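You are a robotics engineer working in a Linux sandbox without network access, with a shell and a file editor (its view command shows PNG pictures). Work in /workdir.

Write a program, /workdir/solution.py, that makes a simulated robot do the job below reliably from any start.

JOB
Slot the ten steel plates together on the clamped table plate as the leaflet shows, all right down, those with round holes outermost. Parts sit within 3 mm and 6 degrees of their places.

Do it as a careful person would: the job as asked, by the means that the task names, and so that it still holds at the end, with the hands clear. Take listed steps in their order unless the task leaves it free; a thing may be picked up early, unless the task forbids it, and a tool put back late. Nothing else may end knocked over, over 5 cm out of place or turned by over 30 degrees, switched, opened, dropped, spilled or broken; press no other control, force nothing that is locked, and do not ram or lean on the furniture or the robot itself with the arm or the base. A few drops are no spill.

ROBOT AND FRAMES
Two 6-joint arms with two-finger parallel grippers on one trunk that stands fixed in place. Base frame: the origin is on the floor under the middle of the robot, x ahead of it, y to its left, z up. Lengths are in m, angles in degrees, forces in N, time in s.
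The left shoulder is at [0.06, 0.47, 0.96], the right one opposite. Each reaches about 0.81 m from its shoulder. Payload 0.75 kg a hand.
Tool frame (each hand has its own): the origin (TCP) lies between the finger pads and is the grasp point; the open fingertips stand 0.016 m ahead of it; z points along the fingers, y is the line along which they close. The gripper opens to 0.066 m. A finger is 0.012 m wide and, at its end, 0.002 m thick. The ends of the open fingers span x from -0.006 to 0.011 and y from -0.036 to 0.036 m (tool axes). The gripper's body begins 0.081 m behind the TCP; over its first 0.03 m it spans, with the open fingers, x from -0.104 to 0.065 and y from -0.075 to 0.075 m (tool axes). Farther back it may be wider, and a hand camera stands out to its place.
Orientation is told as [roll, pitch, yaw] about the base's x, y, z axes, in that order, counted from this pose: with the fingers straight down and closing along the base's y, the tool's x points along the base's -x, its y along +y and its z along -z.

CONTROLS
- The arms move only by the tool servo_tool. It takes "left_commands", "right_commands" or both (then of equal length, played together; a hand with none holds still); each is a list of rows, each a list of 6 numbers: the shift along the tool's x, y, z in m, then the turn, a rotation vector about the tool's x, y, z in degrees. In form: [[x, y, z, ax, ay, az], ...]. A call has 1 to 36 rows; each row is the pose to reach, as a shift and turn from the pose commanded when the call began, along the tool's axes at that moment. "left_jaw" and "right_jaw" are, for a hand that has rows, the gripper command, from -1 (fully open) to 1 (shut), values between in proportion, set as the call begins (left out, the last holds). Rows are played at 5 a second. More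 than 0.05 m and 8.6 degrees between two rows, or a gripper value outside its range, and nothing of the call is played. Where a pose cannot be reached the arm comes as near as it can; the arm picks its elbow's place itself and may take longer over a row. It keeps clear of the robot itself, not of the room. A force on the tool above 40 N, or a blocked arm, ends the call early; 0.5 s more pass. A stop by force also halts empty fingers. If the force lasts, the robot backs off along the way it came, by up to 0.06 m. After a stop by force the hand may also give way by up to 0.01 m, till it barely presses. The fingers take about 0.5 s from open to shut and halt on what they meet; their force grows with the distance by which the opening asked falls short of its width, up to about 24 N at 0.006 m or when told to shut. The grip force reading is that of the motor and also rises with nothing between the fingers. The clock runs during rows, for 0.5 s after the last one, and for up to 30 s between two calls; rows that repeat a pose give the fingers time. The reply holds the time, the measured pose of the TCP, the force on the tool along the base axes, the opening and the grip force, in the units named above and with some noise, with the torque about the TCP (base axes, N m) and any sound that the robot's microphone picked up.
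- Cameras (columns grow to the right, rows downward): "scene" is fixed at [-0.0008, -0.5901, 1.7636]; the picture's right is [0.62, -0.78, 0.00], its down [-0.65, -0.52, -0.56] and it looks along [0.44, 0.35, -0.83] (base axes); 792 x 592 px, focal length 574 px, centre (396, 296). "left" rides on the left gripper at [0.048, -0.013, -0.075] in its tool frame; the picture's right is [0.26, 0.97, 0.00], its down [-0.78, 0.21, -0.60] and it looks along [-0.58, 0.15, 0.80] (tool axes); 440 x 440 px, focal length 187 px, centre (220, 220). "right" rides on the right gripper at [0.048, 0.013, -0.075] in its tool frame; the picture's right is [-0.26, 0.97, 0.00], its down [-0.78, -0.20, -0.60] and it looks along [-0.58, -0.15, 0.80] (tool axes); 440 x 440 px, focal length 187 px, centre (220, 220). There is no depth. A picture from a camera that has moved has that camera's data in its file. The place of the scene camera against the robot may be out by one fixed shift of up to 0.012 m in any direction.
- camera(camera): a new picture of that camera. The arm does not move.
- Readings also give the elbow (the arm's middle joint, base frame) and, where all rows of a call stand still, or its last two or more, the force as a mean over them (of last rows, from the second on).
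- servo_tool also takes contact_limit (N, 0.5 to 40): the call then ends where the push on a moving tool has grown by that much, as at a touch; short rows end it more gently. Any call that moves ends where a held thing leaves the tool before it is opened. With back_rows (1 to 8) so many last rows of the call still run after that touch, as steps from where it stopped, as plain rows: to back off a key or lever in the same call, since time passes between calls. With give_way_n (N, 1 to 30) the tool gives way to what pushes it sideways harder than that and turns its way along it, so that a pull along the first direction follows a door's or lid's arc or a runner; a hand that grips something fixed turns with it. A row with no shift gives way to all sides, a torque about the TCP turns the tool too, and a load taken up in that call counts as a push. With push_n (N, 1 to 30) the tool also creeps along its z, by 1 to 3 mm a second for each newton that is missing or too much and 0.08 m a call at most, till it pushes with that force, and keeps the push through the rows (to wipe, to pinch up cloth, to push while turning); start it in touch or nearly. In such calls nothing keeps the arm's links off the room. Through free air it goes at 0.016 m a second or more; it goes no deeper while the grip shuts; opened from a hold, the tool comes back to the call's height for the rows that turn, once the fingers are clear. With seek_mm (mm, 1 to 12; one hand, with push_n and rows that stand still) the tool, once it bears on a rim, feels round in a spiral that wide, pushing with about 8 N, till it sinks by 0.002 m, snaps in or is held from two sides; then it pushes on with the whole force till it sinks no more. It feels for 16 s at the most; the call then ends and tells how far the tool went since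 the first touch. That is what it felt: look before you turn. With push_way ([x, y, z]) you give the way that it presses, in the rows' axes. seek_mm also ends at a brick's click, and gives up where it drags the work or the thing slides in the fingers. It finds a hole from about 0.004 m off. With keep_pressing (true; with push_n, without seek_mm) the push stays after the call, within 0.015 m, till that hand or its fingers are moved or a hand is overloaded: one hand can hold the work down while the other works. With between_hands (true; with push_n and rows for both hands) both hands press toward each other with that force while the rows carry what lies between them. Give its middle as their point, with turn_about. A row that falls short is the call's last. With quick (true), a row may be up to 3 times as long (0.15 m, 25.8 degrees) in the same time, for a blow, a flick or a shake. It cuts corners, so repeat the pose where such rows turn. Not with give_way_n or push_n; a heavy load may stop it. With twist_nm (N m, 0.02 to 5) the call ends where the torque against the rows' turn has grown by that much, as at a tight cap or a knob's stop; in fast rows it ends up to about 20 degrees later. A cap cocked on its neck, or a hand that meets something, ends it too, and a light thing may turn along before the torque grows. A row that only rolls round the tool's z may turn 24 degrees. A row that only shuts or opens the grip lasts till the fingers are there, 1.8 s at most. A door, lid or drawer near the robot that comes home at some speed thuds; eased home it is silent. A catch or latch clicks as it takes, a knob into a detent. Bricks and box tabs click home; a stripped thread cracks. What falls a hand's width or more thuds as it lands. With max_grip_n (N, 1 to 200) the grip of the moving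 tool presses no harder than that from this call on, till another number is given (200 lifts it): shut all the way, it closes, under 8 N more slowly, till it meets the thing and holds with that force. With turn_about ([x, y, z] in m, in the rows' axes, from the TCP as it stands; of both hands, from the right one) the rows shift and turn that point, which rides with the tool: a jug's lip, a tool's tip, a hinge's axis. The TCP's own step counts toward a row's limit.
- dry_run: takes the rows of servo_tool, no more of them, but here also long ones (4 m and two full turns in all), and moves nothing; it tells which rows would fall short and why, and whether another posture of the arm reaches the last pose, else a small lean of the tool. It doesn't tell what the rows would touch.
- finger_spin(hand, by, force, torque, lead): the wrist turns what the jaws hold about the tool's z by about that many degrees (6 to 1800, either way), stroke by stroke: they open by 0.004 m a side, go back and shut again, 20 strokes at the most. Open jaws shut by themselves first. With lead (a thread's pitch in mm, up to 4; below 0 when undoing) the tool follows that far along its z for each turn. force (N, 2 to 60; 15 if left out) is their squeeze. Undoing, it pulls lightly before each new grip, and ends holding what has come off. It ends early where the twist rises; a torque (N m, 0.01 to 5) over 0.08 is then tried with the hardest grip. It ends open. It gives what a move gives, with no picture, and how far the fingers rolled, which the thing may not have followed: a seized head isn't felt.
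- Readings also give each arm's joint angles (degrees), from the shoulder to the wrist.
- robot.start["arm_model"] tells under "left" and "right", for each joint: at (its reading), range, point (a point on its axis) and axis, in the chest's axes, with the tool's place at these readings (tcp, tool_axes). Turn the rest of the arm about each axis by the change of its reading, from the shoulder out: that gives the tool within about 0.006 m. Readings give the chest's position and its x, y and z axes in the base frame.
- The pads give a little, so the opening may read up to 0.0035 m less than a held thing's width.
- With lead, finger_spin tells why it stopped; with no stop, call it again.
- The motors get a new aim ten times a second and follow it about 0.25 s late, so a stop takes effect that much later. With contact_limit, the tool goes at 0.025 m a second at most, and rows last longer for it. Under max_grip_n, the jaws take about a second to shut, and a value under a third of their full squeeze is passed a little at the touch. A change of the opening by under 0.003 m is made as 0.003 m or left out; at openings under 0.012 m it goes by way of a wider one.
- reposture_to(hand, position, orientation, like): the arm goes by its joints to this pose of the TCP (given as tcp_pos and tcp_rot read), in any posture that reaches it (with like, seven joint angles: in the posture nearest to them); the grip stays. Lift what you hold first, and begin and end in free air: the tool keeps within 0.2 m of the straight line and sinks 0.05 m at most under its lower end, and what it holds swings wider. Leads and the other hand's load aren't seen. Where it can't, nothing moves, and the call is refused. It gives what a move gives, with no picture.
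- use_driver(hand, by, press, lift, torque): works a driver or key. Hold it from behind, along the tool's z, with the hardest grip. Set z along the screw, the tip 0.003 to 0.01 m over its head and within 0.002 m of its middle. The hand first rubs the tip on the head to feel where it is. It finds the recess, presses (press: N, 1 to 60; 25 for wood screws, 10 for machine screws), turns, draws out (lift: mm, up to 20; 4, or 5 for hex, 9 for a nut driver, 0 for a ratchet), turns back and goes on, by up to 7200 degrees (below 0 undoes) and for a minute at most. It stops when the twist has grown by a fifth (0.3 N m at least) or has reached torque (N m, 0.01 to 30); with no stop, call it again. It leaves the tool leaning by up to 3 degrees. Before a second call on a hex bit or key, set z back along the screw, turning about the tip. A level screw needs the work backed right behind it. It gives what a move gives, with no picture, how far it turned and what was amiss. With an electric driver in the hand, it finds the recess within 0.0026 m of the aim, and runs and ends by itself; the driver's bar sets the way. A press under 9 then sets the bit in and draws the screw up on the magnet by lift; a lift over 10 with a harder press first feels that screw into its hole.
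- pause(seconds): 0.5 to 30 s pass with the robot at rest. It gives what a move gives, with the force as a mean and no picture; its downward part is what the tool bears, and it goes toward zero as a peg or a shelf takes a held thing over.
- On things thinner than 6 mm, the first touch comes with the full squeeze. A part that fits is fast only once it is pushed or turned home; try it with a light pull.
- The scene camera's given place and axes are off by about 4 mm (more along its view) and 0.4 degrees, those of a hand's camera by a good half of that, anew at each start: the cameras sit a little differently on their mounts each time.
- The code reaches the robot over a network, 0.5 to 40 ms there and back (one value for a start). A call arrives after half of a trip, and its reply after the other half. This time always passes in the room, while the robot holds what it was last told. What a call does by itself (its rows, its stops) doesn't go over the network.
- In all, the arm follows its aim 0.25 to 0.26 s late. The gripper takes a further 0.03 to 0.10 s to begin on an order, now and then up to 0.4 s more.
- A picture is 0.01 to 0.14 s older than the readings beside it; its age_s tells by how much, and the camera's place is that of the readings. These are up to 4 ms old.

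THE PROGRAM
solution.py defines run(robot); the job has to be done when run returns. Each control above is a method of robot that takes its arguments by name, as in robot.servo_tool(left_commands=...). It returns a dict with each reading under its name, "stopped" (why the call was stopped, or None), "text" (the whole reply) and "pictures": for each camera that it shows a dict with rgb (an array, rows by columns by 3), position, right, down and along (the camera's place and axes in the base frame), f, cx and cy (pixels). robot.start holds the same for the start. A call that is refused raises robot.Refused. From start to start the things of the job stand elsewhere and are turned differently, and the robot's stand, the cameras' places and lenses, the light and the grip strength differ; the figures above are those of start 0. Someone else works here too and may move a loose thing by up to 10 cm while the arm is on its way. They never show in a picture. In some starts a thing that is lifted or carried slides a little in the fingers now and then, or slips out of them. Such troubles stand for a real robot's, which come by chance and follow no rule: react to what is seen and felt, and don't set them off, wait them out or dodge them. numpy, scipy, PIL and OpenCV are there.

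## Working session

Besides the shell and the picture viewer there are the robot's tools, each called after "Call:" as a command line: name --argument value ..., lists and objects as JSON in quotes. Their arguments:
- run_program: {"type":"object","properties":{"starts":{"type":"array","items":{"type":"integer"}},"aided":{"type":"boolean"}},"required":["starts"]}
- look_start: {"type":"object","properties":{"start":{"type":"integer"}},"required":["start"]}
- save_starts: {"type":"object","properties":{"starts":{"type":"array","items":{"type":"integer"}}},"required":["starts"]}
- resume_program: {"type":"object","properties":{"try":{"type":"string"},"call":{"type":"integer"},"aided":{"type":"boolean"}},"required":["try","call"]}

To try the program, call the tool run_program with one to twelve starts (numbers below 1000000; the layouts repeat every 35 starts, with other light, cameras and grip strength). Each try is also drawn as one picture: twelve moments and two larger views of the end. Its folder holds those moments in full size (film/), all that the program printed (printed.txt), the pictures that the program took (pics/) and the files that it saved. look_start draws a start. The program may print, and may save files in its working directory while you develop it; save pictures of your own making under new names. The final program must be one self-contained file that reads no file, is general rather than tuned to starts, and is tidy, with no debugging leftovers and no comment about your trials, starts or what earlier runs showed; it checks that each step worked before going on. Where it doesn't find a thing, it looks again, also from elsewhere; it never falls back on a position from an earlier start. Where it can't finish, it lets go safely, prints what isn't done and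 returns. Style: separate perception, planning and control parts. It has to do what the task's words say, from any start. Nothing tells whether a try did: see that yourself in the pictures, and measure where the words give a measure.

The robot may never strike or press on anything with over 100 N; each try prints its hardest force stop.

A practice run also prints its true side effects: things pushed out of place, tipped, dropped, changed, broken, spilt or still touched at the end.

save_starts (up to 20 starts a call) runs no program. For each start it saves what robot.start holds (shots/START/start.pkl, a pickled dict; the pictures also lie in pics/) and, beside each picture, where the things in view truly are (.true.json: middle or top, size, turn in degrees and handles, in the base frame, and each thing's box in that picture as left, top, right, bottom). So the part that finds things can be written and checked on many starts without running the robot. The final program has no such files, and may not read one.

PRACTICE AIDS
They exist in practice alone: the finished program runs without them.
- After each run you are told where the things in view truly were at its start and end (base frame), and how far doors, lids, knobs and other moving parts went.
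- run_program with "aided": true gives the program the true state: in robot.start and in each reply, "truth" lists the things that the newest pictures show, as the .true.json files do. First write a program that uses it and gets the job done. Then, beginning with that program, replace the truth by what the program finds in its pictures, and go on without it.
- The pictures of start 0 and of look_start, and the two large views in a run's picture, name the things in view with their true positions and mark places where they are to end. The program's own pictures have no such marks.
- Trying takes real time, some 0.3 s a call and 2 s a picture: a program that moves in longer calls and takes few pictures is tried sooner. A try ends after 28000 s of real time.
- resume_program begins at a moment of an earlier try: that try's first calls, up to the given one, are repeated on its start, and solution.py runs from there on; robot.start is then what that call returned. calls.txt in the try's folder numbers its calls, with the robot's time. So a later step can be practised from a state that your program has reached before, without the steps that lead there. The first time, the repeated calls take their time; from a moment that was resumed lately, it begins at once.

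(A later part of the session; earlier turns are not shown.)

```bash
cd /workdir && cat src/g_main.py src/c_arm.py
```

```text
# ======================================================================================
# The job, step by step
# ======================================================================================
class Job:
    SHORT_GRIP, SHORT_LEANS = 0.046, (42, 37, 32, 26, 22)
    MID_GRIP, FAR_GRIP, END_GRIP, LONG_LEANS = 0.02, 0.03, 0.105, (32, 26, 38)
    MOST_TILT = 24

    def __init__(self, robot):
        arms = [Arm(robot, 'left'), Arm(robot, 'right')]
        self.sight = Sight(robot, arms)
        self.hands = left, right = [Hand(arm, self.sight) for arm in arms]
        left.helper, right.helper = right, left
        self.seats, self.done, self.upset = [], self.sight.slotted, []

    def do(self):
        self.find_table()
        self.find_plates()
        self.seats = seats_in_order(self.sight.table.world)
        while self.open_seats:
            self.fill_next()
        self.check()

    @property
    def open_seats(self):
        return [seat for seat in self.seats if not any(plate.seat is seat[0] for plate in self.done)]

    # ---- finding things ---------------------------------------------------------------
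    def find_table(self):
        sight = self.sight
        for hand in self.hands:
            hand.arm.swing(aside_pose(hand.arm))
        sight.find_table(sight.scene_view())
        self.rest()
        sight.update_hands()
        if not (sight.table or sight.find_table(sight.scene_view())
                or any(sight.find_table(sight.hand_view(hand.arm), 3) for hand in self.hands)):
            raise Trouble('the table plate is not found')

    def find_plates(self):
        sight, survey = self.sight, Survey(self.sight, self.upset)
        self.rest()
        for looks in [FIRST_LOOKS] + FURTHER_LOOKS:
            for hand in self.hands:
                for tool in survey_poses(hand.arm, sight.table.world, looks):
                    hand.arm.swing(tool)
                    survey.add_view(hand.arm)
                hand.rest()
            if self.upset and not survey.complete():
                survey.add_fallen()
            if survey.complete():
                break
        for plate in sight.loose:
            plate.parked = plate.length == SHORT and sight.over_table(plate.world) and not plate.fallen

    def overlook(self, *sought):
        for hand in self.hands:
            hand.overlook()
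        self.sight.look([hand.arm for hand in self.hands], *sought)

    def next_plate(self, length, holed):
        """The plate of this kind that waits halfway, lies in the way or lies free, or else the one farthest out.

        The plain plates go in first, so when a holed one is due, all that are left have holes.
        """
        def rank(plate):
            waiting = plate.parked or (plate.fallen and self.lies_free(plate)) or self.sight.in_the_way(plate)
            return plate.likely, waiting, not plate.fallen, plate.holed, np.hypot(*plate.world[:2, 3])

        for looked in (False, True):
            loose = [plate for plate in self.sight.loose if plate.length == length and (holed or not plate.holed)]
            if loose:
                plate = max(loose, key=rank)
                plate.set_holed(holed)
                return plate
            if not looked:
                self.find_plates()
        raise Trouble('the next plate is not found')

    def next_step(self):
        """The next plate and its seat, as in the leaflet. Only a neighbour that hems in a fallen plate goes in early.

        A fallen long plate changes hands, so it takes the near one of the outer seats, which both hands can fill.
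        """
        plate = self.next_plate(*self.open_seats[0][1:])
        if plate.fallen and not (self.lies_free(plate) or self.sight.in_the_way(plate)):
            rim = apply(plate.world, plate.shape.points)
            plate = next((other for other in self.sight.loose if other.length == plate.length and not other.fallen
                          and clearance(rim, [other]) < 0.008), plate)
        seats = [seat for seat, *kind in self.open_seats if kind == [plate.length, plate.holed]]
        if not seats:
            raise Trouble('the plates that are left do not match the seats')
        return plate, seats[-1 if plate.fallen and plate.length == LONG and plate.holed else 0]

    def lies_free(self, plate):
        return self.nearest_hand(plate.upright).lifting_grip(plate, 0) is not None

    def nearest_hand(self, place):
        return min(self.hands, key=lambda hand: np.linalg.norm(hand.arm.kinematics.shoulder - place[:3, 3]))

    def taker(self, plate, seat):
        """The hand that is to take a plate by its top edge. A fallen plate is held up for it by the other hand."""
        if plate.fallen:
            plate.seat, place = seat, offer_place(self.sight.table.world, seat)
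            hand, grip = self.fetch_nearer(plate, place)
            hand.pick_up(plate, grip)
            self.persist(hand, hand.offer, place)
            return hand.helper
        hand = self.nearest_hand(plate.world)
        hand.helper.rest()
        return hand

    def fetch_nearer(self, plate, place):
        """The hand and the grip for a fallen plate's middle. If there is none, the plate is dragged nearer first."""
        for _ in range(3):
            self.rest()
            nearest = self.nearest_hand(plate.upright)
            grip = nearest.offering_grip(plate, place)
            if grip is not None:
                return nearest, grip
            hauler = next((hand for hand in (nearest, nearest.helper) if hand.haul_plan(plate)), None)
            if not hauler:
                break
            before = plate.world
            hauler.haul(plate, *hauler.haul_plan(plate))
            guesses = [between(plate.world, before, share) for share in (0, 0.33, 0.67, 1)]
            self.overlook(plate, about(MIDDLE, spread((6, 3, 6), (6, 2, 1.5))), guesses)
            if support(self.sight.views, [plate], self.sight.parts) < SEEN:
                raise Trouble('a fallen plate is not where it was dragged to')
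        raise Trouble('a fallen plate is hemmed in or out of reach')

    # ---- trying again -----------------------------------------------------------------
    def rest(self):
        for hand in self.hands:
            hand.rest()

    @staticmethod
    def persist(hand, step, *arguments):
        """Do a step with a held plate, again if it fails with the plate still in the hand."""
        for tries_left in (2, 1, 0):
            try:
                return step(*arguments)
            except Trouble as trouble:
                if not (tries_left and hand.holding):
                    raise
                print('Once more, since', trouble)

    def clear_hands(self):
        """Let go of everything, where it can stand, and draw both hands back."""
        for hand in self.hands:
            with suppress(Trouble):
                if hand.holding:
                    hand.put_back()
                elif hand.plate:
                    hand.let_go()
        for hand in sorted(self.hands, key=lambda hand: not hand.watching):
            with suppress(Trouble):
                hand.retreat()

    def fill_next(self):
        for tries_left in (5, 4, 3, 2, 1, 0):
            plate, seat = self.next_step()
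            plate.face(seat)
            source = plate.world
            try:
                return self.place_long(plate, seat) if plate.length == LONG else self.place_short(plate, seat)
            except Trouble as trouble:
                if isinstance(trouble, DeadEnd) or not tries_left:
                    raise
                print('Looking again, since', trouble)
                self.take_stock(plate, source, seat)
                if any(other.seat is seat for other in self.done):
                    return

    def take_stock(self, plate, source, seat):
        """After a failed step, see where the plate has got to, and set right what leans."""
        self.clear_hands()
        self.overlook()
        places, station = [source, seat, plate.world], station_on(self.sight.table.world)
        if plate.length == SHORT:
            places += [station, self.sight.hanging_place(station)]
        if plate not in self.done:
            if self.sight.finds_in(plate, seat):
                self.done.append(plate)
            else:
                self.search_for(plate, places, seat)
                self.overlook()
        with suppress(Trouble):
            self.straighten(self.hands[0])
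        self.clear_hands()

    def search_for(self, lost, places, seat):
        self.sight.plates.remove(lost)
        self.upset = [Plate(place, lost.length, lost.holed) for place in places]
        self.find_plates()
        for plate in self.sight.loose:
            plate.face(seat)
            plate.seat = seat
            if plate.down:
                plate.set_holed(lost.holed)
                self.done.append(plate)

    # ---- long plates ------------------------------------------------------------------
    def place_long(self, plate, seat):
        """Stand the plate tilted on the table plate, draw its tabs into their slots and push it upright."""
        hand = self.taker(plate, seat)
        way = way_to(hand.arm, seat)
        lean, tilt = choose_grip(hand.arm, plate.world, way * self.MID_GRIP, self.LONG_LEANS)
        far = not hand.arm.reaches(perched(seat, self.MOST_TILT, 0, 0.016) @ grip_pose(way * self.MID_GRIP, lean))
        offset = way * (self.FAR_GRIP if far or hand.helper.plate else self.MID_GRIP)
        spot = seat @ shift(far * way * (TABLE_SIZE[1] / 2 - TAB_AT - TAB_WIDTH / 2 - 0.003))
        hand.take(plate, grip_pose(offset, lean, tilt))
        self.persist(hand, hand.carry, spot, hand.PERCH)
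        self.persist(hand, hand.show, seat)
        self.persist(hand, hand.set_down, spot, *((0.006, STRETCHED) if far else (0.0005, BENT)))
        plate.seat = seat
        if far:
            hand.see_held()
            hand.shift_grip(offset, way * self.END_GRIP, lean)
            offset = way * self.END_GRIP
            self.persist(hand, hand.slide_home, seat)
        for tries_left in (2, 1, 0):
            self.persist(hand, hand.drag_in, seat)
            hand.let_go()
            hand.stand_up(plate, offset, lean)
            if plate.down:
                break
            if not tries_left:
                raise Trouble('a long plate does not sink into its slots')
            hand.close_on(plate)
            hand.see_held()
        self.done.append(plate)
        hand.withdraw(plate)
        self.straighten(hand)
        hand.leave(seat)

    def straighten(self, hand):
        """Set upright any long plate that leans in its slots, where it would bar the short ones."""
        for _ in range(5):
            self.sight.look(hand.eyes)
            for plate in self.sight.unbraced:
                self.sight.examine(plate)
            plate = next((plate for plate in self.sight.unbraced if abs(tilt_of(plate.world)) > 3.5), None)
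            if not plate:
                return
            offset, lean = way_to(hand.arm, plate.seat) * np.array([self.END_GRIP, self.LONG_LEANS[0]])
            hand.reach_for(plate, grip_pose(offset, lean, depth=-0.002), HEIGHT)
            hand.arm.set_jaw(FORK)
            hand.stand_up(plate, offset, lean)
            hand.withdraw(plate)

    # ---- short plates -----------------------------------------------------------------
    def short_grip(self, hand, place):
        offset = way_to(hand.arm, place) * self.SHORT_GRIP
        return grip_pose(offset, *choose_grip(hand.arm, place, offset, self.SHORT_LEANS))

    def place_short(self, plate, seat):
        """Slot the plate in. If its seat is on the other hand's side, it is left halfway for that hand."""
        hand = self.nearest_hand(seat)
        fetcher = hand if plate.parked else self.taker(plate, seat)
        if fetcher is not hand:
            station = station_on(self.sight.table.world)
            fetcher.take(plate, self.short_grip(fetcher, plate.world))
            self.persist(fetcher, fetcher.carry, station, 0, WELL_BENT)
            self.persist(fetcher, fetcher.show, station)
            self.persist(fetcher, fetcher.park, station)
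            fetcher.leave(station)
        if plate.parked:
            hand.helper.rest()
        hand.take(plate, self.short_grip(hand, plate.world))
        self.persist(hand, hand.carry, seat)
        self.persist(hand, hand.show, seat)
        self.persist(hand, hand.slot_in, seat)
        hand.let_go()
        plate.seat, plate.parked = seat, False
        self.done.append(plate)
        self.settle(hand, plate)
        hand.leave(seat)

    def settle(self, hand, plate):
        """See that a short plate has dropped right down, and push it if it has not."""
        for tries_left in (2, 1, 0):
            plate.local = plate.seat
            hand.withdraw(plate)
            hand.see_standing(plate, (1, 1, 6), (0.7, 1, 0.5))
            if plate.down:
                plate.local = plate.seat
                return
            if tries_left:
                hand.push_down(plate, self.short_grip(hand, plate.seat))

    # ---- the end ----------------------------------------------------------------------
    def check(self):
        """Look the finished grid over from both sides, and push down what stands proud."""
        sight = self.sight
        for _ in range(3):
            self.overlook()
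            self.rest()
            for plate in self.done:
                if plate.length == SHORT:
                    sight.examine(plate)
            proud = [plate for plate in self.done if not plate.down]
            for plate in proud:
                hand = self.nearest_hand(plate.seat)
                hand.push_down(plate, self.short_grip(hand, plate.seat))
                plate.local = plate.seat
                hand.withdraw(plate)
                hand.leave(plate.seat)
                hand.rest()
            if not proud:
                return

    def report(self):
        missing = len(LONG_SEATS) + len(SHORT_SEATS) - len(self.done)
        proud = sum(not plate.down for plate in self.done)
        if missing or proud:
            print('Not done: %d plates are not slotted in, and %d are not right down.' % (missing, proud))
        else:
            print('All ten plates are slotted in and right down.')


def run(robot):
    job = Job(robot)
    try:
        job.do()
    except Trouble as trouble:
        print('Giving up, since', trouble)
        job.clear_hands()
    job.report()

# ======================================================================================
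# Control: one arm, with its sag, its friction and the error of its readings
# ======================================================================================
FINGERS_DOWN = pose(axes=np.diag([-1.0, 1.0, -1.0]))
JOINTS = [0, 1, 3, 4, 5, 6]
OPEN = 0.066
STRETCHED, BENT, WELL_BENT = 29, 36, 50
SHOULDER, ELBOW, ROLL = 1, 2, 5


class Trouble(Exception):
< truncated lines 344-363 >
...as_matrix())
        self.shoulder, self.wrist = self.points[1], apply(inverse(self.tool), self.points[4])
        self.links = np.linalg.norm([self.points[2] - self.shoulder, self.points[4] - self.points[2]], axis=1)
        self.zeros = self.rest[1:3] - self.bends(self.tool)

    def bends(self, tool):
        """The upper arm's angle from upright and the elbow's bend that bring the wrist behind this tool pose."""
        (upper, fore), way = self.links, apply(tool, self.wrist) - self.shoulder
        bend = np.arccos(np.clip((way @ way - upper ** 2 - fore ** 2) / (2 * upper * fore), -1, 1))
        rise = np.arctan2(fore * np.sin(bend), upper + fore * np.cos(bend))
        return np.array([np.arctan2(np.hypot(*way[:2]), way[2]) - rise, bend])

    def posture(self, tool):
        """The joint angles for a pose with the elbow up and the wrist bent down."""
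        way, rest = apply(tool, self.wrist) - self.shoulder, self.points[4] - self.shoulder
        waist = self.rest[0] + (np.arctan2(way[1], way[0]) - np.arctan2(rest[1], rest[0])) * self.axes[0, 2]
        angles = np.r_[waist, self.bends(tool) + self.zeros, 0, 1, 0]
        angles[5] = difference(self.forward(angles)[0], tool)[5] * np.sign(self.axes[5] @ self.tool[:3, 2])
        angles = self.solve(tool, angles)[0]
        if np.sin(angles[4]) < 0:
            angles[3:] = angles[3] + np.pi, -angles[4], angles[5] + np.pi
        return (angles + np.pi) % (2 * np.pi) - np.pi

    def forward(self, angles):
        """The tool's pose, its Jacobian and the joints' places."""
        turns = Rotation.from_rotvec(self.axes * (angles - self.rest)[:, None]).as_matrix()
        chain, axes, points = np.eye(4), [], []
        for rotation, axis, point in zip(turns, self.axes, self.points):
            axes.append(chain[:3, :3] @ axis)
            points.append(apply(chain, point))
            chain = chain @ pose(point - rotation @ point, rotation)
        tool, axes, points = chain @ self.tool, np.array(axes), np.array(points)
        return tool, np.vstack([np.cross(axes, tool[:3, 3] - points).T, axes.T]), points

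    def solve(self, target, angles, resting=()):
        """Joint angles for a pose, near the given ones, and how far (m) they miss it. Resting joints stay."""
        angles, scale = np.array(angles), np.repeat([1, 0.05 if resting else 0.2], 3)
        for _ in range(40):
            tool, jacobian, _ = self.forward(angles)
            error = (difference(tool, target).reshape(2, 3) @ tool[:3, :3].T).ravel() * scale
            if np.linalg.norm(error) < 1e-5:
                break
            jacobian = jacobian * scale[:, None] * [joint not in resting for joint in range(6)]
            step = np.linalg.solve(jacobian.T @ jacobian + 2e-5 * np.eye(6), jacobian.T @ error)
            angles += step * min(1, 0.5 / np.abs(step).max())
            angles[2] = max(angles[2], 16 * DEG)
        return angles, np.linalg.norm(error)


class ReadingError:
    """Learns from pictures how far the tool truly is from where it is read (a Gaussian process)."""

    def __init__(self):
        self.places, self.errors, self.noises = [], [], []

    @staticmethod
    def place(reading, load):
        return np.r_[reading[:3, 3] / 0.25, reading[:3, :3].ravel() / 1.3, load / 6]

    @staticmethod
    def kernel(a, b):
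        gap = np.linalg.norm(a[:, None] - b, axis=2)
        return (np.kron(np.ones_like(gap), spread(11, 2.2)) + np.kron(np.exp(-gap ** 2 / 2), spread(3, 1.2))
                + np.kron(np.exp(-gap / 0.4), spread(1.2, 0.4)))

    def add(self, reading, load, true, covariance):
        axes = np.kron(np.eye(2), true[:3, :3])
        self.places.append(self.place(reading, load))
        self.errors.append(np.r_[true[:3, 3] - reading[:3, 3],
                                 Rotation.from_matrix(true[:3, :3] @ reading[:3, :3].T).as_rotvec()])
        self.noises.append(axes @ covariance @ axes.T)

    def at(self, reading, load):
        """The error (room axes) expected at a reading, and its covariance."""
        here = self.place(reading, load)[None]
        own = self.kernel(here, here)
        if not self.places:
            return np.zeros(6), own
        places = np.array(self.places)
        ages = np.arange(len(places))[::-1]
        near = np.argsort(np.linalg.norm(places - here, axis=1) + 0.002 * ages)[:14]
        known = self.kernel(places[near], places[near])
        for k, index in enumerate(near):
            known[6 * k:6 * k + 6, 6 * k:6 * k + 6] += self.noises[index] + spread(0.6, 0.25) * min(ages[index], 2)
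        cross = self.kernel(here, places[near])
        gain = np.linalg.solve(known, cross.T).T
        return gain @ np.array(self.errors)[near].ravel(), own - gain @ cross.T

    @staticmethod
    def applied(reading, error):
        return pose(reading[:3, 3] + error[:3], Rotation.from_rotvec(error[3:]).as_matrix() @ reading[:3, :3])


class Arm:
    """Loads are lists of (force on the tool in room axes, where it acts in tool axes)."""
    STIFFNESS = np.array([60.0, 188.0, 270.0, 55.0, 60.0, 20.0])
    FRICTION = np.array([0.13, 0.10, 0.12, 0.08, 0.17, 0.15]) * DEG
    RUBBING = np.array([1.0, 1.0, 0.8, 0.6, 0.65, 1.0])
    LEARNING = np.array([0.35, 0.35, 0.1, 0.2, 0.1, 0.2])
    SHOULDER_MARGIN, MOST_LAG = 2.5 * DEG, 3.78 * DEG

    def __init__(self, robot, hand):
        start = robot.start
        self.robot, self.hand, self.reply = robot, hand, start
        self.side = 1 if hand == 'left' else -1
        chest = pose(start['chest position'], np.array(start['chest axes']).T)
        self.kinematics = Kinematics(start['arm_model'][hand], chest)
        self.error = ReadingError()
        self.command, self.opening = self.reading, self.width
        self.loads = []
        self.lag_bias = np.zeros((2, 6))

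    @property
    def reading(self):
        return tool_pose(self.reply, self.hand)

    @property
    def width(self):
        return self.reply[self.hand + '_width']

    @property
    def angles(self):
        return self.kinematics.solve(self.reading, np.radians(self.reply[self.hand + '_joint angles'])[JOINTS])[0]

    @property
    def load(self):
        return -sum(force[2] for force, _ in self.loads)

    def believed(self):
        """The tool's true pose as far as it is known, and the covariance of that in tool axes."""
        error, covariance = self.error.at(self.reading, self.load)
        tool = self.error.applied(self.reading, error)
        axes = np.kron(np.eye(2), tool[:3, :3])
        return tool, axes.T @ covariance @ axes

    @property
    def tool(self):
        return self.believed()[0]

    def reading_for(self, tool):
        return self.error.applied(tool, -self.error.at(tool, self.load)[0])

    def bends(self, tool):
        return self.kinematics.bends(self.reading_for(tool)) + self.kinematics.zeros

    def reaches(self, tool, bend=BENT):
        """Whether the arm reaches a pose with its elbow bent by at least so many degrees."""
        shoulder, elbow = self.bends(tool)
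        return shoulder <= self.kinematics.limits[1, 1] - self.SHOULDER_MARGIN and elbow >= bend * DEG

    def wrist_room(self, tool, roll=180):
        """Degrees to spare before the wrist nears its limits or its stretched-out posture, or the forearm this roll."""
        wrist, limits = self.kinematics.posture(self.reading_for(tool))[3:] / DEG, self.kinematics.limits[3:] / DEG
        room = np.minimum(wrist - limits[:, 0], limits[:, 1] - wrist) - (8, 8, 3)
        return min(*room, wrist[1] - 13, roll - abs(wrist[0]))

    def at_ease(self, tool, bend=BENT):
        return self.reaches(tool, bend) and self.wrist_room(tool) > 0

    def lags(self, angles, loads):
        """How far each joint stays from its command while it turns forward (row 0) and backward (row 1)."""
        tool, jacobian, points = self.kinematics.forward(angles)
        wrist = -np.cross(jacobian[3:].T, points[4] - points)[:, 2]
        own = (wrist * (0, 6.1, 3.0, 0, 0, 0) - jacobian[2] * (0, 3.5, 2.6, 1.6, 1.1, 0)) / self.STIFFNESS
        wrench = sum((np.r_[force, np.cross(tool[:3, :3] @ point, force)] for force, point in loads), np.zeros(6))
        sag = own + wrench @ jacobian / self.STIFFNESS
        friction = self.RUBBING * (self.FRICTION + 0.36 * np.abs(own) + 0.31 * np.abs(sag))
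        return np.array([sag - friction, sag + friction]) + self.lag_bias

    def call(self, control, command, **arguments):
        try:
            self.reply = control(**arguments)
        except self.robot.Refused as refusal:
            raise Trouble('a move of the %s arm was refused: %s' % (self.hand, refusal))
        self.command = command
        if self.reply['stopped']:
            self.command = self.kinematics.forward(self.angles - self.lags(self.angles, self.loads).mean(0))[0]
            raise Trouble('the %s arm was stopped: %s' % (self.hand, self.reply['stopped']))

    def send(self, commands, jaw=None, **options):
        """Play commanded poses; steps too long for one row are split."""
        poses = [self.command]
        for command in commands:
            start = poses[-1]
            step = difference(start, command)
            count = int(np.ceil(max(np.linalg.norm(step[:3]) / 0.045, np.linalg.norm(step[3:]) / (7.5 * DEG), 1)))
            poses += [between(start, command, (k + 1) / count) for k in range(count)]
        if jaw is not None:
            self.opening, options[self.hand + '_jaw'] = jaw, float(np.clip(1 - 2 * jaw / OPEN, -1, 1))
        for first in range(1, len(poses), 36):
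            self.play(poses[first:first + 36], **options)

    def play(self, poses, **options):
        """One call. A plate that comes loose from the open fingers ends it early, but is no reason to stop."""
        rows = [(difference(self.command, p) / np.array([1, 1, 1, DEG, DEG, DEG])).tolist() for p in poses]
        try:
            self.call(self.robot.servo_tool, poses[-1], **{self.hand + '_commands': rows}, **options)
        except Trouble as trouble:
            loosened = re.search(r'row (\d+).*left the tool', str(trouble))
            if not (loosened and self.opening):
                raise
            self.send(poses[int(loosened[1]) - 1:])

    def track(self, path, loads, resting, **options):
        """Run along joint waypoints, one to a row, with each joint's lag taken up in advance."""
        previous = self.angles
        forward, backward = self.lags(previous, self.loads)
        lag = previous - self.kinematics.solve(self.command, previous)[0]
        state = np.clip((lag - forward) / np.maximum(backward - forward, 0.05 * DEG), -0.5, 1.5)
        way, commands = np.zeros(6), []
        for row, angles in enumerate(path[:1] + path):
            moving = np.abs(angles - previous) > 0.04 * DEG
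            way = np.where(moving, np.sign(angles - previous), way)
            previous = np.where(moving & (row > 0), angles, previous)
            state = np.where(way == 0, state, way < 0)
            for joint in resting:
                state[joint] = np.clip(state[joint if ELBOW in resting else ELBOW], 0.25, 0.8)
            share = min(row / min(len(path), 4), 1)
            forward, backward = (1 - share) * self.lags(angles, self.loads) + share * self.lags(angles, loads)
            lag = forward + state * np.maximum(backward - forward, 0.05 * DEG)
            commands.append(self.kinematics.forward(previous - lag)[0])
        self.loads = loads
        self.send(commands + commands[-1:] * 2, **options)
        return way

    def joint_path(self, tools, speed, resting):
        """Joint waypoints through true tool poses at a speed in m/s, along straight lines unless joints rest."""
        here, path = self.reading, [self.angles]
        for goal in map(self.reading_for, tools):
            step = difference(here, goal)
            count = int(np.ceil(max(np.linalg.norm(step[:3]), 0.2 * np.linalg.norm(step[3:]), 1e-6) / (0.2 * speed)))
            for share in [1] if resting else np.arange(1, count + 1) / count:
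                angles, miss = self.kinematics.solve(between(here, goal, share), path[-1], resting)
                if miss > 0.004:
                    raise Trouble('the %s arm does not reach that far' % self.hand)
                path += list(np.linspace(path[-1], angles, 1 + (count if resting else 1))[1:])
            here = goal
        return path[1:]

    def move(self, *tools, speed=0.08, loads=None, free=True, resting=(), **options):
        """Move through true tool poses. In free air, what is left over improves the model of the lags."""
        path = self.joint_path(tools, speed, resting)
        if loads is not None:
            path += path[-1:] * (4 - len(path))
        way = self.track(path, self.loads if loads is None else loads, resting, **options)
        if free:
            left_over = np.clip(self.angles - path[-1], -0.5 * DEG, 0.5 * DEG)
            self.lag_bias += self.LEARNING * left_over * np.array([way > 0, way < 0])

    def nudge(self, tool):
        """Add what is missing to the command, the shoulder left at rest, so that friction gives way in the end."""
        angles = self.angles
        goal = self.kinematics.solve(self.reading_for(tool), angles, [SHOULDER])[0]
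        step = np.clip(goal - angles, -0.4 * DEG, 0.4 * DEG)
        self.send([self.kinematics.forward(self.kinematics.solve(self.command, angles)[0] + step)[0]] * 2)

    def can_raise(self, loads):
        """Whether the shoulder's motor is strong enough to raise these loads from here."""
        return (self.lags(self.angles, loads) - self.lag_bias)[1, SHOULDER] < self.MOST_LAG

    def swing(self, tool):
        """Go to a pose in free air by the joints."""
        goal = self.reading_for(tool)
        like = np.insert(np.degrees(self.kinematics.posture(goal)), 2, 0)
        orientation = Rotation.from_matrix((goal @ FINGERS_DOWN)[:3, :3]).as_euler('xyz', degrees=True)
        self.call(self.robot.reposture_to, goal, hand=self.hand, position=goal[:3, 3].tolist(),
                  orientation=orientation.tolist(), like=like.tolist())

    def wheel(self, tool):
        """Tip the fingers from down to level, or back, by the joints. The hand rolls so that its x stays level."""
        start, goal = self.angles, self.kinematics.posture(self.reading_for(tool))
        path = np.linspace(start, goal, 32)
        downward = path if tool[2, 2] < self.reading[2, 2] else path[::-1]
        for before, angles in zip(downward, downward[1:]):
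            angles[ROLL] = before[ROLL]
            along, across = self.kinematics.forward(angles)[0][2, :2]
            angles[ROLL] += self.side * along * across / (along ** 2 + across ** 2 + 0.1)
        path[:, ROLL] = np.clip(path[:, ROLL], *0.97 * self.kinematics.limits[ROLL])
        self.track([*np.linspace(start, path[0], 18), *path, *np.linspace(path[-1], goal, 18)], self.loads, ())

    def set_jaw(self, width, **options):
        self.send([self.command] * 5, jaw=width, **options)
```

```bash
cd /workdir && cat src/e_plan.py; sed -n 1,201p src/a_head.py
```

```text
# ======================================================================================
# Planning: grips, tilts and places. A hand leans along the plate, toward its shoulder
# ======================================================================================
UP = np.array([0.0, 0.0, 1.0])
GRIP_DEPTH, FORK = 0.004, 0.013


def skin(corners, step):
    """Points all over the surface of a convex solid."""
    points = []
    for a, b, c in corners[ConvexHull(corners).simplices]:
        count = int(max(np.linalg.norm(b - a), np.linalg.norm(c - a)) / step) + 1
        points += [a + ((b - a) * i + (c - a) * j) / count for i in range(count + 1) for j in range(count + 1 - i)]
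    points = np.array(points)
    return points[np.unique(np.round(points / step), axis=0, return_index=True)[1]]


FINGER_SKIN = skin(FINGER, 0.003)
BODY_SKIN = np.vstack([skin(piece, 0.008) for piece in GRIPPER_BODY])


def gripper_skin(tool, width):
    return apply(tool, np.vstack([(FINGER_SKIN + (0, width / 2, 0)) * (1, side, 1) for side in (-1, 1)] + [BODY_SKIN]))


def clearance(points, plates):
    """How far the points stay from the plates."""
    gaps = [np.abs(apply(inverse(plate.world), points) - (0, 0, HEIGHT / 2)) - (plate.length / 2, THICK / 2, HEIGHT / 2)
            for plate in plates]
    return min([np.linalg.norm(np.maximum(gap, 0), axis=1).min() for gap in gaps] + [1.0])


def leaning(lean):
    """The tool leaning in a plate's plane, its camera on the upper side."""
    return turn('y', lean) @ turn('z', 180 * (lean < 0)) @ FINGERS_DOWN


def grip_pose(offset, lean, tilt=0, depth=GRIP_DEPTH):
    """The tool on a plate's top edge."""
    return turn('x', tilt) @ shift(offset, 0, HEIGHT - depth) @ leaning(lean)


def way_to(arm, place):
    """Toward which end of a plate the arm's shoulder lies: 1 or -1."""
    return np.sign(apply(inverse(place), arm.kinematics.shoulder)[0])


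def side_to(arm, place):
    """On which face's side of a plate, stood upright, the arm's shoulder lies: 1 or -1."""
    return np.sign(apply(inverse(righted(place)), arm.kinematics.shoulder)[1])


def least_tilt(arm, tool_at, start=0, bend=BENT):
    """The least tilt at which the arm reaches tool_at(tilt)."""
    for tilt in np.arange(start, 45, 0.5):
        if arm.reaches(tool_at(tilt), bend):
            return tilt
    raise Trouble('a place is out of the %s arm\'s reach' % arm.hand)


def braced_tilt(arm, tool_at):
    """The tilt at which the arm reaches tool_at(tilt) with its shoulder as it stands."""
    shoulder, low, high = arm.angles[1], -35.0, 40.0
    for _ in range(16):
        tilt = (low + high) / 2
        low, high = (tilt, high) if arm.bends(tool_at(tilt))[0] > shoulder else (low, tilt)
    return high


def wrist_pose(arm, tool_at, wanted):
    """The pose tool_at(*values) nearest to the wanted values that leaves the shoulder and the elbow as they stand."""
    values = np.array(wanted, float)
    for _ in range(5):
        here = arm.bends(tool_at(*values))
        slopes = np.array([arm.bends(tool_at(*(values + step))) - here for step in np.eye(len(values))]).T
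        values += np.linalg.lstsq(slopes, arm.angles[[SHOULDER, ELBOW]] - here, rcond=None)[0]
    return tool_at(*values)


def tilting(arm, place, pivot=0.0):
    """A function that gives a plate's place tilted toward the arm's shoulder, about a line at the pivot's height."""
    side = side_to(arm, place)
    return lambda tilt: place @ shift(z=pivot) @ turn('x', -side * tilt) @ shift(z=-pivot)


def in_reach(arm, place, grip, start=0, bend=BENT, pivot=0.0):
    """The place of a plate held by this grip, tilted as far as the reach calls for."""
    tilted = tilting(arm, place, pivot)
    return tilted(least_tilt(arm, lambda tilt: tilted(tilt) @ grip, start, bend))


def choose_grip(arm, place, offset, leans):
    """The first lean, and the least tilt away from the shoulder, that lift a plate without wringing the wrist."""
    def room(choice):
        grip = grip_pose(offset, *choice)
        tools = [in_reach(arm, shift(z=height) @ righted(place), grip) @ grip for height in (0, 0.09)]
        return min(0, *(arm.wrist_room(tool, 73) for tool in tools))

    return max([(np.sign(offset) * lean, side_to(arm, place) * tilt) for tilt in (0, 3, 5) for lean in leans], key=room)


def edge_grip(arm, upright, offset, leans, gap, others):
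    """A grip, if any, astride the long edges of a fallen plate with this gap under it. The frame is its upright one."""
    tilts = [tilt for tilt in range(0, 17, 4) if HEIGHT * tilt * DEG <= max(gap, 0)]
    for tilt, lean in sorted(product(tilts, leans), key=sum):
        grip = grip_pose(offset, way_to(arm, upright) * lean, depth=min(0.014 + gap, 0.019))
        tool = tilting(arm, upright, HEIGHT / 2)(tilt) @ grip
        if arm.at_ease(tool, STRETCHED) and all(clearance(gripper_skin(tool, span), others) for span in (HEIGHT, 0.06)):
            return grip
    return None


# Routes for dragging a fallen plate: ahead of the table plate and to the arm's side of it, its near end's heading.
# A long one ends on the near clamp or, from behind those that stand, beside the table plate.
HAULS = {LONG: [[(-0.068, 0.020, 110), (-0.081, 0.074, 120)], [(0.060, 0.170, 90), (0.042, 0.265, 95)]],
         SHORT: [[(-0.050, 0.085, 160)]]}


def near_end(arm, table, plate):
    """Where along a fallen plate to take it by the end that is nearer to the arm, clear of the clamps."""
    def room(end):
        return min(abs(abs(apply(inverse(table) @ plate.world, (end, 0, HEIGHT / 2))[1]) - CLAMPS[-1][1]), 0.024)

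    return max(way_to(arm, plate.world) * (plate.length / 2 - np.array([0.02, 0.009])), key=room)


def haul_route(arm, table, plate, others):
    """The places through which a plate can be dragged until its middle is in reach, unless the others bar the way."""
    way, middle = way_to(arm, plate.world), apply(inverse(table) @ plate.world, MIDDLE)
    along = (inverse(table) @ plate.world)[:2, 0] * way
    lying = turn('z', -np.arctan2(along[1], along[0]) / DEG) @ shift(*-middle[:2]) @ inverse(table) @ plate.world
    for route in HAULS[plate.length]:
        places = [table @ shift(ahead, arm.side * aside) @ turn('z', arm.side * heading) @ lying
                  for ahead, aside, heading in route]
        passed = [heeled(between(a, b, share), way * plate.length / 2, 8)
                  for a, b in zip([plate.world] + places, places) for share in (0.4, 0.7, 1)]
        if all(clearance(apply(place, plate.shape.points) + UP * THICK, others) for place in passed):
            return places
    return None


def heeled(place, end, degrees):
    """A lying plate's place with one end (its x) raised while the other stays down."""
    heel, axis = apply(place, (-end, 0, HEIGHT / 2)), np.cross(np.sign(end) * place[:3, 0], UP)
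    return change(np.r_[heel, axis * degrees * DEG]) @ pose(-heel) @ place


def drawn_in(arm, place, degrees):
    """A lying plate's place in the hand, swung about the wrist: broadside to the shoulder, then so far toward it."""
    wrist = apply(arm.tool, arm.kinematics.wrist)
    along, across, _ = apply(inverse(righted(place)), arm.kinematics.shoulder)
    spun = turn('z', -np.arctan(along / across) / DEG) @ pose(-wrist) @ place
    return change(np.r_[wrist, spun[:3, 0] * np.sign(across) * degrees * DEG]) @ spun


def turned_like(arm, place, wanted):
    """A held plate's place once the wrist alone has turned it as in the wanted place."""
    wrist = apply(arm.tool, arm.kinematics.wrist)
    return pose(wrist, wanted[:3, :3] @ place[:3, :3].T) @ pose(-wrist) @ place


def seats_in_order(table):
    """The places with the length of their plate and whether it is holed, in the leaflet's order."""
    long = [table @ shift(x) @ turn('z', 90) for x in LONG_SEATS]
    short = [table @ shift(0, y) for y in SHORT_SEATS]
    return ([(long[k], LONG, k in (0, 3)) for k in (2, 1, 3, 0)]
            + [(short[k], SHORT, k in (0, 5)) for k in (1, 4, 3, 2, 0, 5)])


def station_on(table):
    """Where a short plate can hang across the long ones, between their slots, in reach of both hands."""
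    return table @ shift(z=HEIGHT / 2)


def offer_place(table, seat):
    """Where one hand holds a plate up for the other: over the table plate's near side, parallel to its seat."""
    return pose(apply(table, (-0.07, 0, 0.14)), seat[:3, :3])


def aloft(arm, place):
    """A plate that lies as in this place, but high in front of the arm, where it can be turned any way."""
    return pose(arm.kinematics.shoulder + (0.41, -0.25 * arm.side, 0.03), place[:3, :3]) @ shift(z=-HEIGHT / 2)


def perched(seat, tilt, across, height):
    """A long plate tilted toward the seat's y, with the low edge of its tabs at this place over the slots."""
    return seat @ shift(0, across, height) @ turn('x', -tilt) @ shift(0, -THICK / 2, TAB_DEPTH)


TAB_EDGES = np.array([(x, THICK / 2, -TAB_DEPTH) for x in (-TAB_AT, TAB_AT)])


def tab_edges(place, seat):
    """Where the low edges of a long plate's two tabs lie in the seat's frame."""
    return apply(inverse(seat) @ place, TAB_EDGES)


def standing(place, seat):
    """Where a long plate that rests tilted on the table plate comes to stand when it is pushed upright."""
    edges = tab_edges(place, seat)
    run = edges[1] - edges[0]
    return perched(seat @ shift(*edges.mean(0)[:2]) @ turn('z', np.arctan2(run[1], run[0]) / DEG), 0, 0, 0)


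def fork_tip(place, offset, lean, across, depth):
    """The place for the tip of the finger on a plate's y side, that far from the plate's middle and below its top."""
    return place @ shift(offset - 0.016 * np.sin(lean * DEG), across, HEIGHT - depth)


def fork_pose(arm, tip, lean, pads):
    """The tool with a finger at this tip. Its lean and tilt and the tip's place along the plate (mm) give way."""
    def tool_at(lean, tilt, along=0):
        finger = tip @ turn('x', -tilt) @ shift(along / 1000, -FORK / 2) @ leaning(lean)
        return finger @ shift(z=-0.016) @ inverse(pads)

    return wrist_pose(arm, tool_at, (lean, braced_tilt(arm, lambda tilt: tool_at(lean, tilt)), 0))


def watching(target, heading, pitch, distance):
    """A tool pose from which the hand's camera sees a point past the open fingers."""
    return pose(target) @ turn('z', heading) @ turn('y', -pitch) @ FINGERS_DOWN @ shift(-0.015, 0, -distance)


def watch_pose(arm, seat, tool, plate):
    """A near pose for this arm to see a plate's face from, all the way from the other hand's tool pose to its seat."""
    target = apply(seat, (-0.02 * np.sign(inverse(plate.local)[0, 3]), 0, HEIGHT / 2))
    normal = seat[:3, 1] * np.sign(seat[:3, 1] @ (target - arm.kinematics.shoulder))
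    face = np.arctan2(normal[1], normal[0]) / DEG
    aside = np.sign(np.cross(normal, target - arm.kinematics.shoulder)[2])
    busy = np.vstack([gripper_skin(tool, 0.03)[::3], apply(tool @ plate.local, plate.shape.points[::20])])
    busy = cKDTree(np.vstack([busy, busy - UP * 0.04, busy - UP * 0.08]))

    def clear(watcher):
        return busy.query(gripper_skin(watcher, OPEN)[::3], distance_upper_bound=0.1)[0].min() > 0.04

    for distance in np.arange(0.13, 0.35, 0.02):
        for swerve, pitch in ((25, 40), (35, 35), (10, 45), (35, 45), (45, 45)):
            watcher = watching(target, face + aside * swerve, pitch, distance)
            if arm.at_ease(watcher) and clear(watcher):
                return watcher
    raise Trouble('no place for the %s hand to watch from' % arm.hand)


def rest_pose(arm):
    """In front of the arm's shoulder, out of the other hand's way."""
    return pose(arm.kinematics.shoulder + (0.34, -0.17 * arm.side, 0.04)) @ turn('z', -30 * arm.side) @ FINGERS_DOWN


def aside_pose(arm):
    """Out of the scene camera's way."""
    return pose(arm.kinematics.shoulder + (0.23, 0.24 * arm.side, 0.11)) @ turn('z', 45 * arm.side) @ FINGERS_DOWN


# Where to look for plates: ahead of the table plate and to the arm's side of it, heading inward, pitch
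FIRST_LOOKS = [(0, 0.09, 0, 20), (0, 0.24, 0, 38), (0, 0.33, 55, 35), (0, 0.27, -40, 32)]
FURTHER_LOOKS = [[(0, 0.28, 25, 25), (0, 0.36, 75, 40), (-0.03, 0.3, -55, 30)],
                 [(-0.12, 0.1, 0, 15), (-0.1, 0.3, 0, 15), (0, 0.46, 0, 25), (0.06, 0.3, 10, 35)]]


def survey_poses(arm, table, looks):
    tools = [watching(table[:3, 3] + (ahead, arm.side * aside, 0.03), -arm.side * heading, pitch, 0.19)
             for ahead, aside, heading, pitch in looks]
    return [tool for tool in tools if arm.at_ease(tool)]


def overlook_pose(arm, table):
    """A pose from which the hand's camera sees the grid from the arm's own side."""
    return watching(table[:3, 3] + (0, arm.side * 0.06, 0.03), -arm.side * 50, 28, 0.17)
"""Slot ten steel plates together on the clamped table plate."""
import re
from contextlib import suppress
from itertools import product

import cv2
import numpy as np
from scipy.spatial import ConvexHull, cKDTree
from scipy.spatial.transform import Rotation

# ======================================================================================
# Geometry: poses are 4 x 4 matrices, small changes are (shift in m, turn in rad)
# ======================================================================================
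DEG = np.pi / 180


def pose(position=(0, 0, 0), axes=None):
    out = np.eye(4)
    out[:3, 3] = position
    if axes is not None:
        out[:3, :3] = axes
    return out


def shift(x=0.0, y=0.0, z=0.0):
    return pose((x, y, z))


def turn(axis, degrees):
    return pose(axes=Rotation.from_euler(axis, degrees, degrees=True).as_matrix())


def inverse(a):
    return pose(-a[:3, :3].T @ a[:3, 3], a[:3, :3].T)


def apply(a, points):
    return np.asarray(points, float) @ a[:3, :3].T + a[:3, 3]


def change(d):
    return pose(d[:3], Rotation.from_rotvec(d[3:]).as_matrix())


def difference(a, b):
    """The change that leads from pose a to pose b, along the axes of a."""
    d = inverse(a) @ b
    return np.r_[d[:3, 3], Rotation.from_matrix(d[:3, :3]).as_rotvec()]


def spread(mm, degrees):
    """A covariance from standard deviations of shift and turn."""
    return np.diag(np.r_[np.ones(3) * mm * 1e-3, np.ones(3) * degrees * DEG] ** 2)


def about(point, covariance):
    """A covariance of changes about a point, told about the origin."""
    lever = np.eye(6)
    lever[:3, 3:] = np.cross(point, np.eye(3)).T
    return lever @ covariance @ lever.T


def between(a, b, share):
    return a @ change(difference(a, b) * share)


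def box(x, y, z):
    return np.array([(a, b, c) for a in x for b in y for c in z], float)


# ======================================================================================
# The parts. A plate's frame: x along it, y through it, z up from the edge that it rests on
# ======================================================================================
THICK, HEIGHT, PITCH = 0.004, 0.050, 0.050
TAB_DEPTH, TAB_WIDTH, TAB_AT = 0.006, 0.030, 0.050
SLOT_WIDTH, CHAMFER, HOLE_RADIUS = 0.0048, 0.002, 0.008
LONG, SHORT = 0.270, 0.170
TABLE_SIZE = (0.176, 0.276, 0.006)
LONG_SEATS = (np.arange(4) - 1.5) * PITCH
SHORT_SEATS = (np.arange(6) - 2.5) * PITCH
MIDDLE = (0, 0, HEIGHT / 2)
CLAMPS = [(0.097 * a, 0.100 * b) for a in (-1, 1) for b in (-1, 1)]


def tilt_of(place):
    """By how many degrees a plate in this place is tilted toward its y."""
    return np.arctan2(-place[2, 1], place[2, 2]) / DEG


def righted(place, pivot=0.0):
    """A plate's place with its tilt taken out, about a line at the pivot's height."""
    return place @ shift(z=pivot) @ turn('x', tilt_of(place)) @ shift(z=-pivot)


def circle(x, y, radius):
    angles = np.linspace(0, -2 * np.pi, 24, endpoint=False)
    return np.c_[x + radius * np.cos(angles), y + radius * np.sin(angles)]


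def rectangle(x, y, width, height):
    return np.array([(-1, -1), (1, -1), (1, 1), (-1, 1)]) * (width / 2, height / 2) + (x, y)


class Shape:
    """A flat part: loops (the material on their left) drawn out to a thickness."""
    CELL = 0.00025

    def __init__(self, loops, faces, frame):
        self.faces, self.frame = faces, frame
        self.low, self.high = loops[0].min(0), loops[0].max(0)
        self.solid = np.zeros(np.ceil((self.high - self.low) / self.CELL).astype(int)[::-1] + 1, np.uint8)
        cv2.fillPoly(self.solid, [np.round((c - self.low) / self.CELL).astype(np.int32) for c in loops], 1)
        self.solid = cv2.erode(self.solid, np.ones((3, 3), np.uint8), borderValue=0).astype(bool)
        self.weight = self.solid.sum() * self.CELL ** 2 * (faces[1] - faces[0]) * 78000
        edges = []
        for number, loop in enumerate(loops):
            runs = np.roll(loop, -1, 0) - loop
            lengths = np.linalg.norm(runs, axis=1)
            runs = runs / lengths[:, None]
            walls = np.c_[runs[:, 1], -runs[:, 0], np.zeros(len(runs))]
            for face, side in zip(faces, (-1, 1)):
                for start, run, length, wall in zip(loop, runs, lengths, walls):
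                    count = int(np.ceil(length / 0.001))
                    for along in (np.arange(count) + 0.5) * length / count:
                        edges.append(np.r_[start + run * along, face, run, 0, 0, 0, side, wall, length / count, number])
            for k, corner in enumerate(loop):
                if runs[k - 1, 0] * runs[k, 1] - runs[k - 1, 1] * runs[k, 0] > 0.5:
                    for depth in np.linspace(*faces, 5)[1:-1]:
                        edges.append(np.r_[corner, depth, 0, 0, 1, walls[k - 1], walls[k], 0.0013, number])
        edges = np.array(edges)
        axes = frame[:3, :3].T
        self.points = apply(frame, edges[:, :3])
        self.tangents, self.normals, self.walls = (edges[:, k:k + 3] @ axes for k in (3, 6, 9))
        self.lengths, self.loop = edges[:, 12], edges[:, 13].astype(int)

    def hides(self, eye, points):
        """Which points (own frame) lie behind the part as seen from the eye."""
        back = inverse(self.frame)
        eye, points = apply(back, eye), apply(back, points)
        rays = eye - points
        rays[np.abs(rays) < 1e-9] = 1e-9
        low = (np.r_[self.low, self.faces[0] + 0.0002] - points) / rays
        high = (np.r_[self.high, self.faces[1] - 0.0002] - points) / rays
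        enter = np.maximum(np.minimum(low, high).max(1), 0)
        leave = np.minimum(np.maximum(low, high).min(1), 1)
        hidden = leave > enter
        steps = enter[hidden, None] + (leave - enter)[hidden, None] * np.linspace(0.02, 0.98, 7)
        cells = (points[hidden, None, :2] + rays[hidden, None, :2] * steps[..., None] - self.low) / self.CELL
        cells = np.clip(np.round(cells).astype(int), 0, np.array(self.solid.shape[::-1]) - 1)
        hidden[hidden] = self.solid[cells[..., 1], cells[..., 0]].any(1)
        return hidden


def plate_shape(length, holed):
    def slot(x, edge, way):
        half, inward = SLOT_WIDTH / 2, edge + way * CHAMFER
        side = [(half + CHAMFER, edge), (half, inward), (half, HEIGHT / 2)]
        return [(x - way * a, b) for a, b in side] + [(x + way * a, b) for a, b in side[::-1]]

    def tab(x):
        half = TAB_WIDTH / 2
        side = [(half, 0), (half, CHAMFER - TAB_DEPTH), (half - CHAMFER, -TAB_DEPTH)]
        return [(x - a, b) for a, b in side] + [(x + a, b) for a, b in side[::-1]]

    if length == LONG:
        seats = SHORT_SEATS
        bottom = tab(-TAB_AT) + tab(TAB_AT)
        top = [p for x in seats[::-1] for p in slot(x, HEIGHT, -1)]
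    else:
        seats = LONG_SEATS
        bottom, top = [p for x in seats for p in slot(x, 0, 1)], []
    end = length / 2
    outline = np.array([(-end, 0)] + bottom + [(end, 0), (end, HEIGHT)] + top + [(-end, HEIGHT)])
    holes = [circle(x + PITCH / 2, HEIGHT / 2, HOLE_RADIUS) for x in seats[:-1]] if holed else []
    return Shape([outline] + holes, (-THICK / 2, THICK / 2), turn('x', 90))


def table_shape():
    holes = [circle(x + PITCH / 2, y + PITCH / 2, HOLE_RADIUS) for x in LONG_SEATS[:-1] for y in SHORT_SEATS[:-1]]
    slots = [rectangle(x, y, SLOT_WIDTH, TAB_WIDTH + 0.0005)[::-1] for x in LONG_SEATS for y in (-TAB_AT, TAB_AT)]
    return Shape([rectangle(0, 0, *TABLE_SIZE[:2])] + holes + slots, (-TABLE_SIZE[2], 0), np.eye(4))


PLATE_SHAPES = {(length, holed): plate_shape(length, holed) for length in (LONG, SHORT) for holed in (False, True)}
TABLE_SHAPE = table_shape()

# The gripper in its tool frame, as convex pieces. A finger: z, its span in x, its span outward.
FINGER = np.vstack([box(x, d, (z,)) for z, x, d in (
    (0.017, (-0.005, 0.006), (0.000, 0.003)), (-0.022, (-0.018, 0.019), (0.003, 0.018)),
    (-0.046, (-0.028, 0.029), (0.005, 0.026)), (-0.058, (-0.028, 0.024), (0.006, 0.026)),
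    (-0.080, (-0.020, 0.018), (0.007, 0.026)))])
PAD = (0, 0, 0.005)
GRIPPER_BODY = [box((-0.022, 0.022), (-0.075, 0.075), (-0.102, -0.078)),
                box((-0.038, 0.030), (-0.030, 0.030), (-0.200, -0.080)),
                box((-0.110, -0.030), (-0.023, 0.023), (-0.140, -0.095)),
                box((0.020, 0.066), (-0.024, 0.024), (-0.096, -0.072))]


def fingers(width):
    return [(FINGER + (0, width / 2, 0)) * (1, side, 1) for side in (-1, 1)]
```

```bash
cd /workdir && ls runs | tail -32; cat runs/048_start215/printed.txt; sed -n 195,300p runs/048_start215/calls.txt | cut -c1-220
```

```text
046_start25
046_start27
046_start3
046_start7
047_start200
047_start201
047_start202
047_start203
047_start204
047_start205
047_start206
047_start207
047_start208
047_start209
048_start210
048_start211
048_start212
048_start213
048_start214
048_start215
048_start216
048_start217
048_start218
048_start219
048_start220
048_start221
049_start212
050_start212
051_start212
051_start215
051_start250
051_start285
Once more, since the left arm was stopped: stopped in row 9 (left hand): the force on the tool passed its limit at 40 N (the readings are from after the stop); the commanded pose is now the measured one
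Looking again, since the left arm was stopped: stopped in row 9 (left hand): the held thing left the tool; the commanded pose is now the measured one
Looking again, since the left arm was stopped: stopped in row 1 (left hand): the force on the tool passed its limit at 51 N (the readings are from after the stop); the commanded pose is now the measured one
Looking again, since the left arm was stopped: stopped in row 1 (left hand): the force on the tool passed its limit at 62 N (the readings are from after the stop); the commanded pose is now the measured one
Looking again, since the left arm was stopped: stopped in row 1 (left hand): the force on the tool passed its limit at 53 N (the readings are from after the stop); the commanded pose is now the measured one
Looking again, since the left arm was stopped: stopped in row 1 (left hand): the force on the tool passed its limit at 59 N (the readings are from after the stop); the commanded pose is now the measured one
Giving up, since the left arm was stopped: stopped in row 1 (left hand): the force on the tool passed its limit at 52 N (the readings are from after the stop); the commanded pose is now the measured one
Not done: 8 plates are not slotted in, and 0 are not right down.
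195 333.4 s camera
196 338.2 s servo_tool
197 339.9 s servo_tool
198 341.6 s servo_tool
199 343.1 s reposture_to
200 346.4 s servo_tool
201 348.5 s reposture_to
202 350.4 s servo_tool
203 351.7 s reposture_to
204 353.0 s reposture_to
205 353.0 s camera
206 353.0 s camera
207 356.1 s reposture_to
208 357.4 s reposture_to
209 359.2 s reposture_to
210 359.2 s camera
211 363.8 s reposture_to
212 363.8 s camera
213 369.7 s reposture_to
214 369.7 s camera
215 376.1 s reposture_to
216 376.1 s camera
217 381.9 s reposture_to
218 383.7 s reposture_to
219 383.7 s camera
220 393.0 s reposture_to
221 393.0 s camera
222 405.0 s reposture_to
223 405.0 s camera
224 420.0 s reposture_to
225 420.0 s camera
226 435.2 s reposture_to
227 466.5 s reposture_to
228 467.8 s reposture_to
229 467.9 s camera
230 467.9 s camera
231 469.7 s camera
232 469.7 s camera
233 474.0 s reposture_to
234 475.8 s servo_tool
235 475.8 s camera
236 478.9 s servo_tool
237 478.9 s camera
238 481.9 s servo_tool
239 482.8 s servo_tool
240 483.7 s servo_tool
241 485.4 s servo_tool
242 488.0 s servo_tool
243 488.0 s camera
244 488.0 s camera
245 492.3 s servo_tool
246 492.3 s camera
247 492.3 s camera
248 496.6 s servo_tool
249 498.8 s reposture_to
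250 500.7 s servo_tool
251 502.0 s reposture_to
252 504.1 s reposture_to
253 505.9 s servo_tool
254 505.9 s camera
255 508.8 s servo_tool
256 508.9 s camera
257 511.8 s servo_tool
258 512.8 s servo_tool
259 516.9 s servo_tool
260 519.0 s reposture_to
261 520.7 s servo_tool
262 522.0 s reposture_to
263 523.4 s reposture_to
264 523.4 s camera
265 523.4 s camera
266 527.0 s reposture_to
267 528.3 s reposture_to
268 530.1 s reposture_to
269 530.1 s camera
270 535.2 s reposture_to
271 535.2 s camera
272 541.9 s reposture_to
273 541.9 s camera
274 548.7 s reposture_to
275 548.7 s camera
276 555.9 s reposture_to
277 557.7 s reposture_to
278 557.7 s camera
279 568.1 s reposture_to
280 568.2 s camera
281 581.7 s reposture_to
282 581.7 s camera
283 598.0 s reposture_to
284 598.1 s camera
285 615.3 s reposture_to
286 617.2 s reposture_to
287 618.5 s reposture_to
288 618.5 s camera
289 618.5 s camera
290 620.2 s camera
291 620.2 s camera
292 624.4 s reposture_to
293 626.2 s servo_tool
294 626.2 s camera
295 629.1 s servo_tool
296 629.1 s camera
297 632.0 s servo_tool
298 633.7 s servo_tool
299 635.7 s servo_tool
300 635.7 s camera
```

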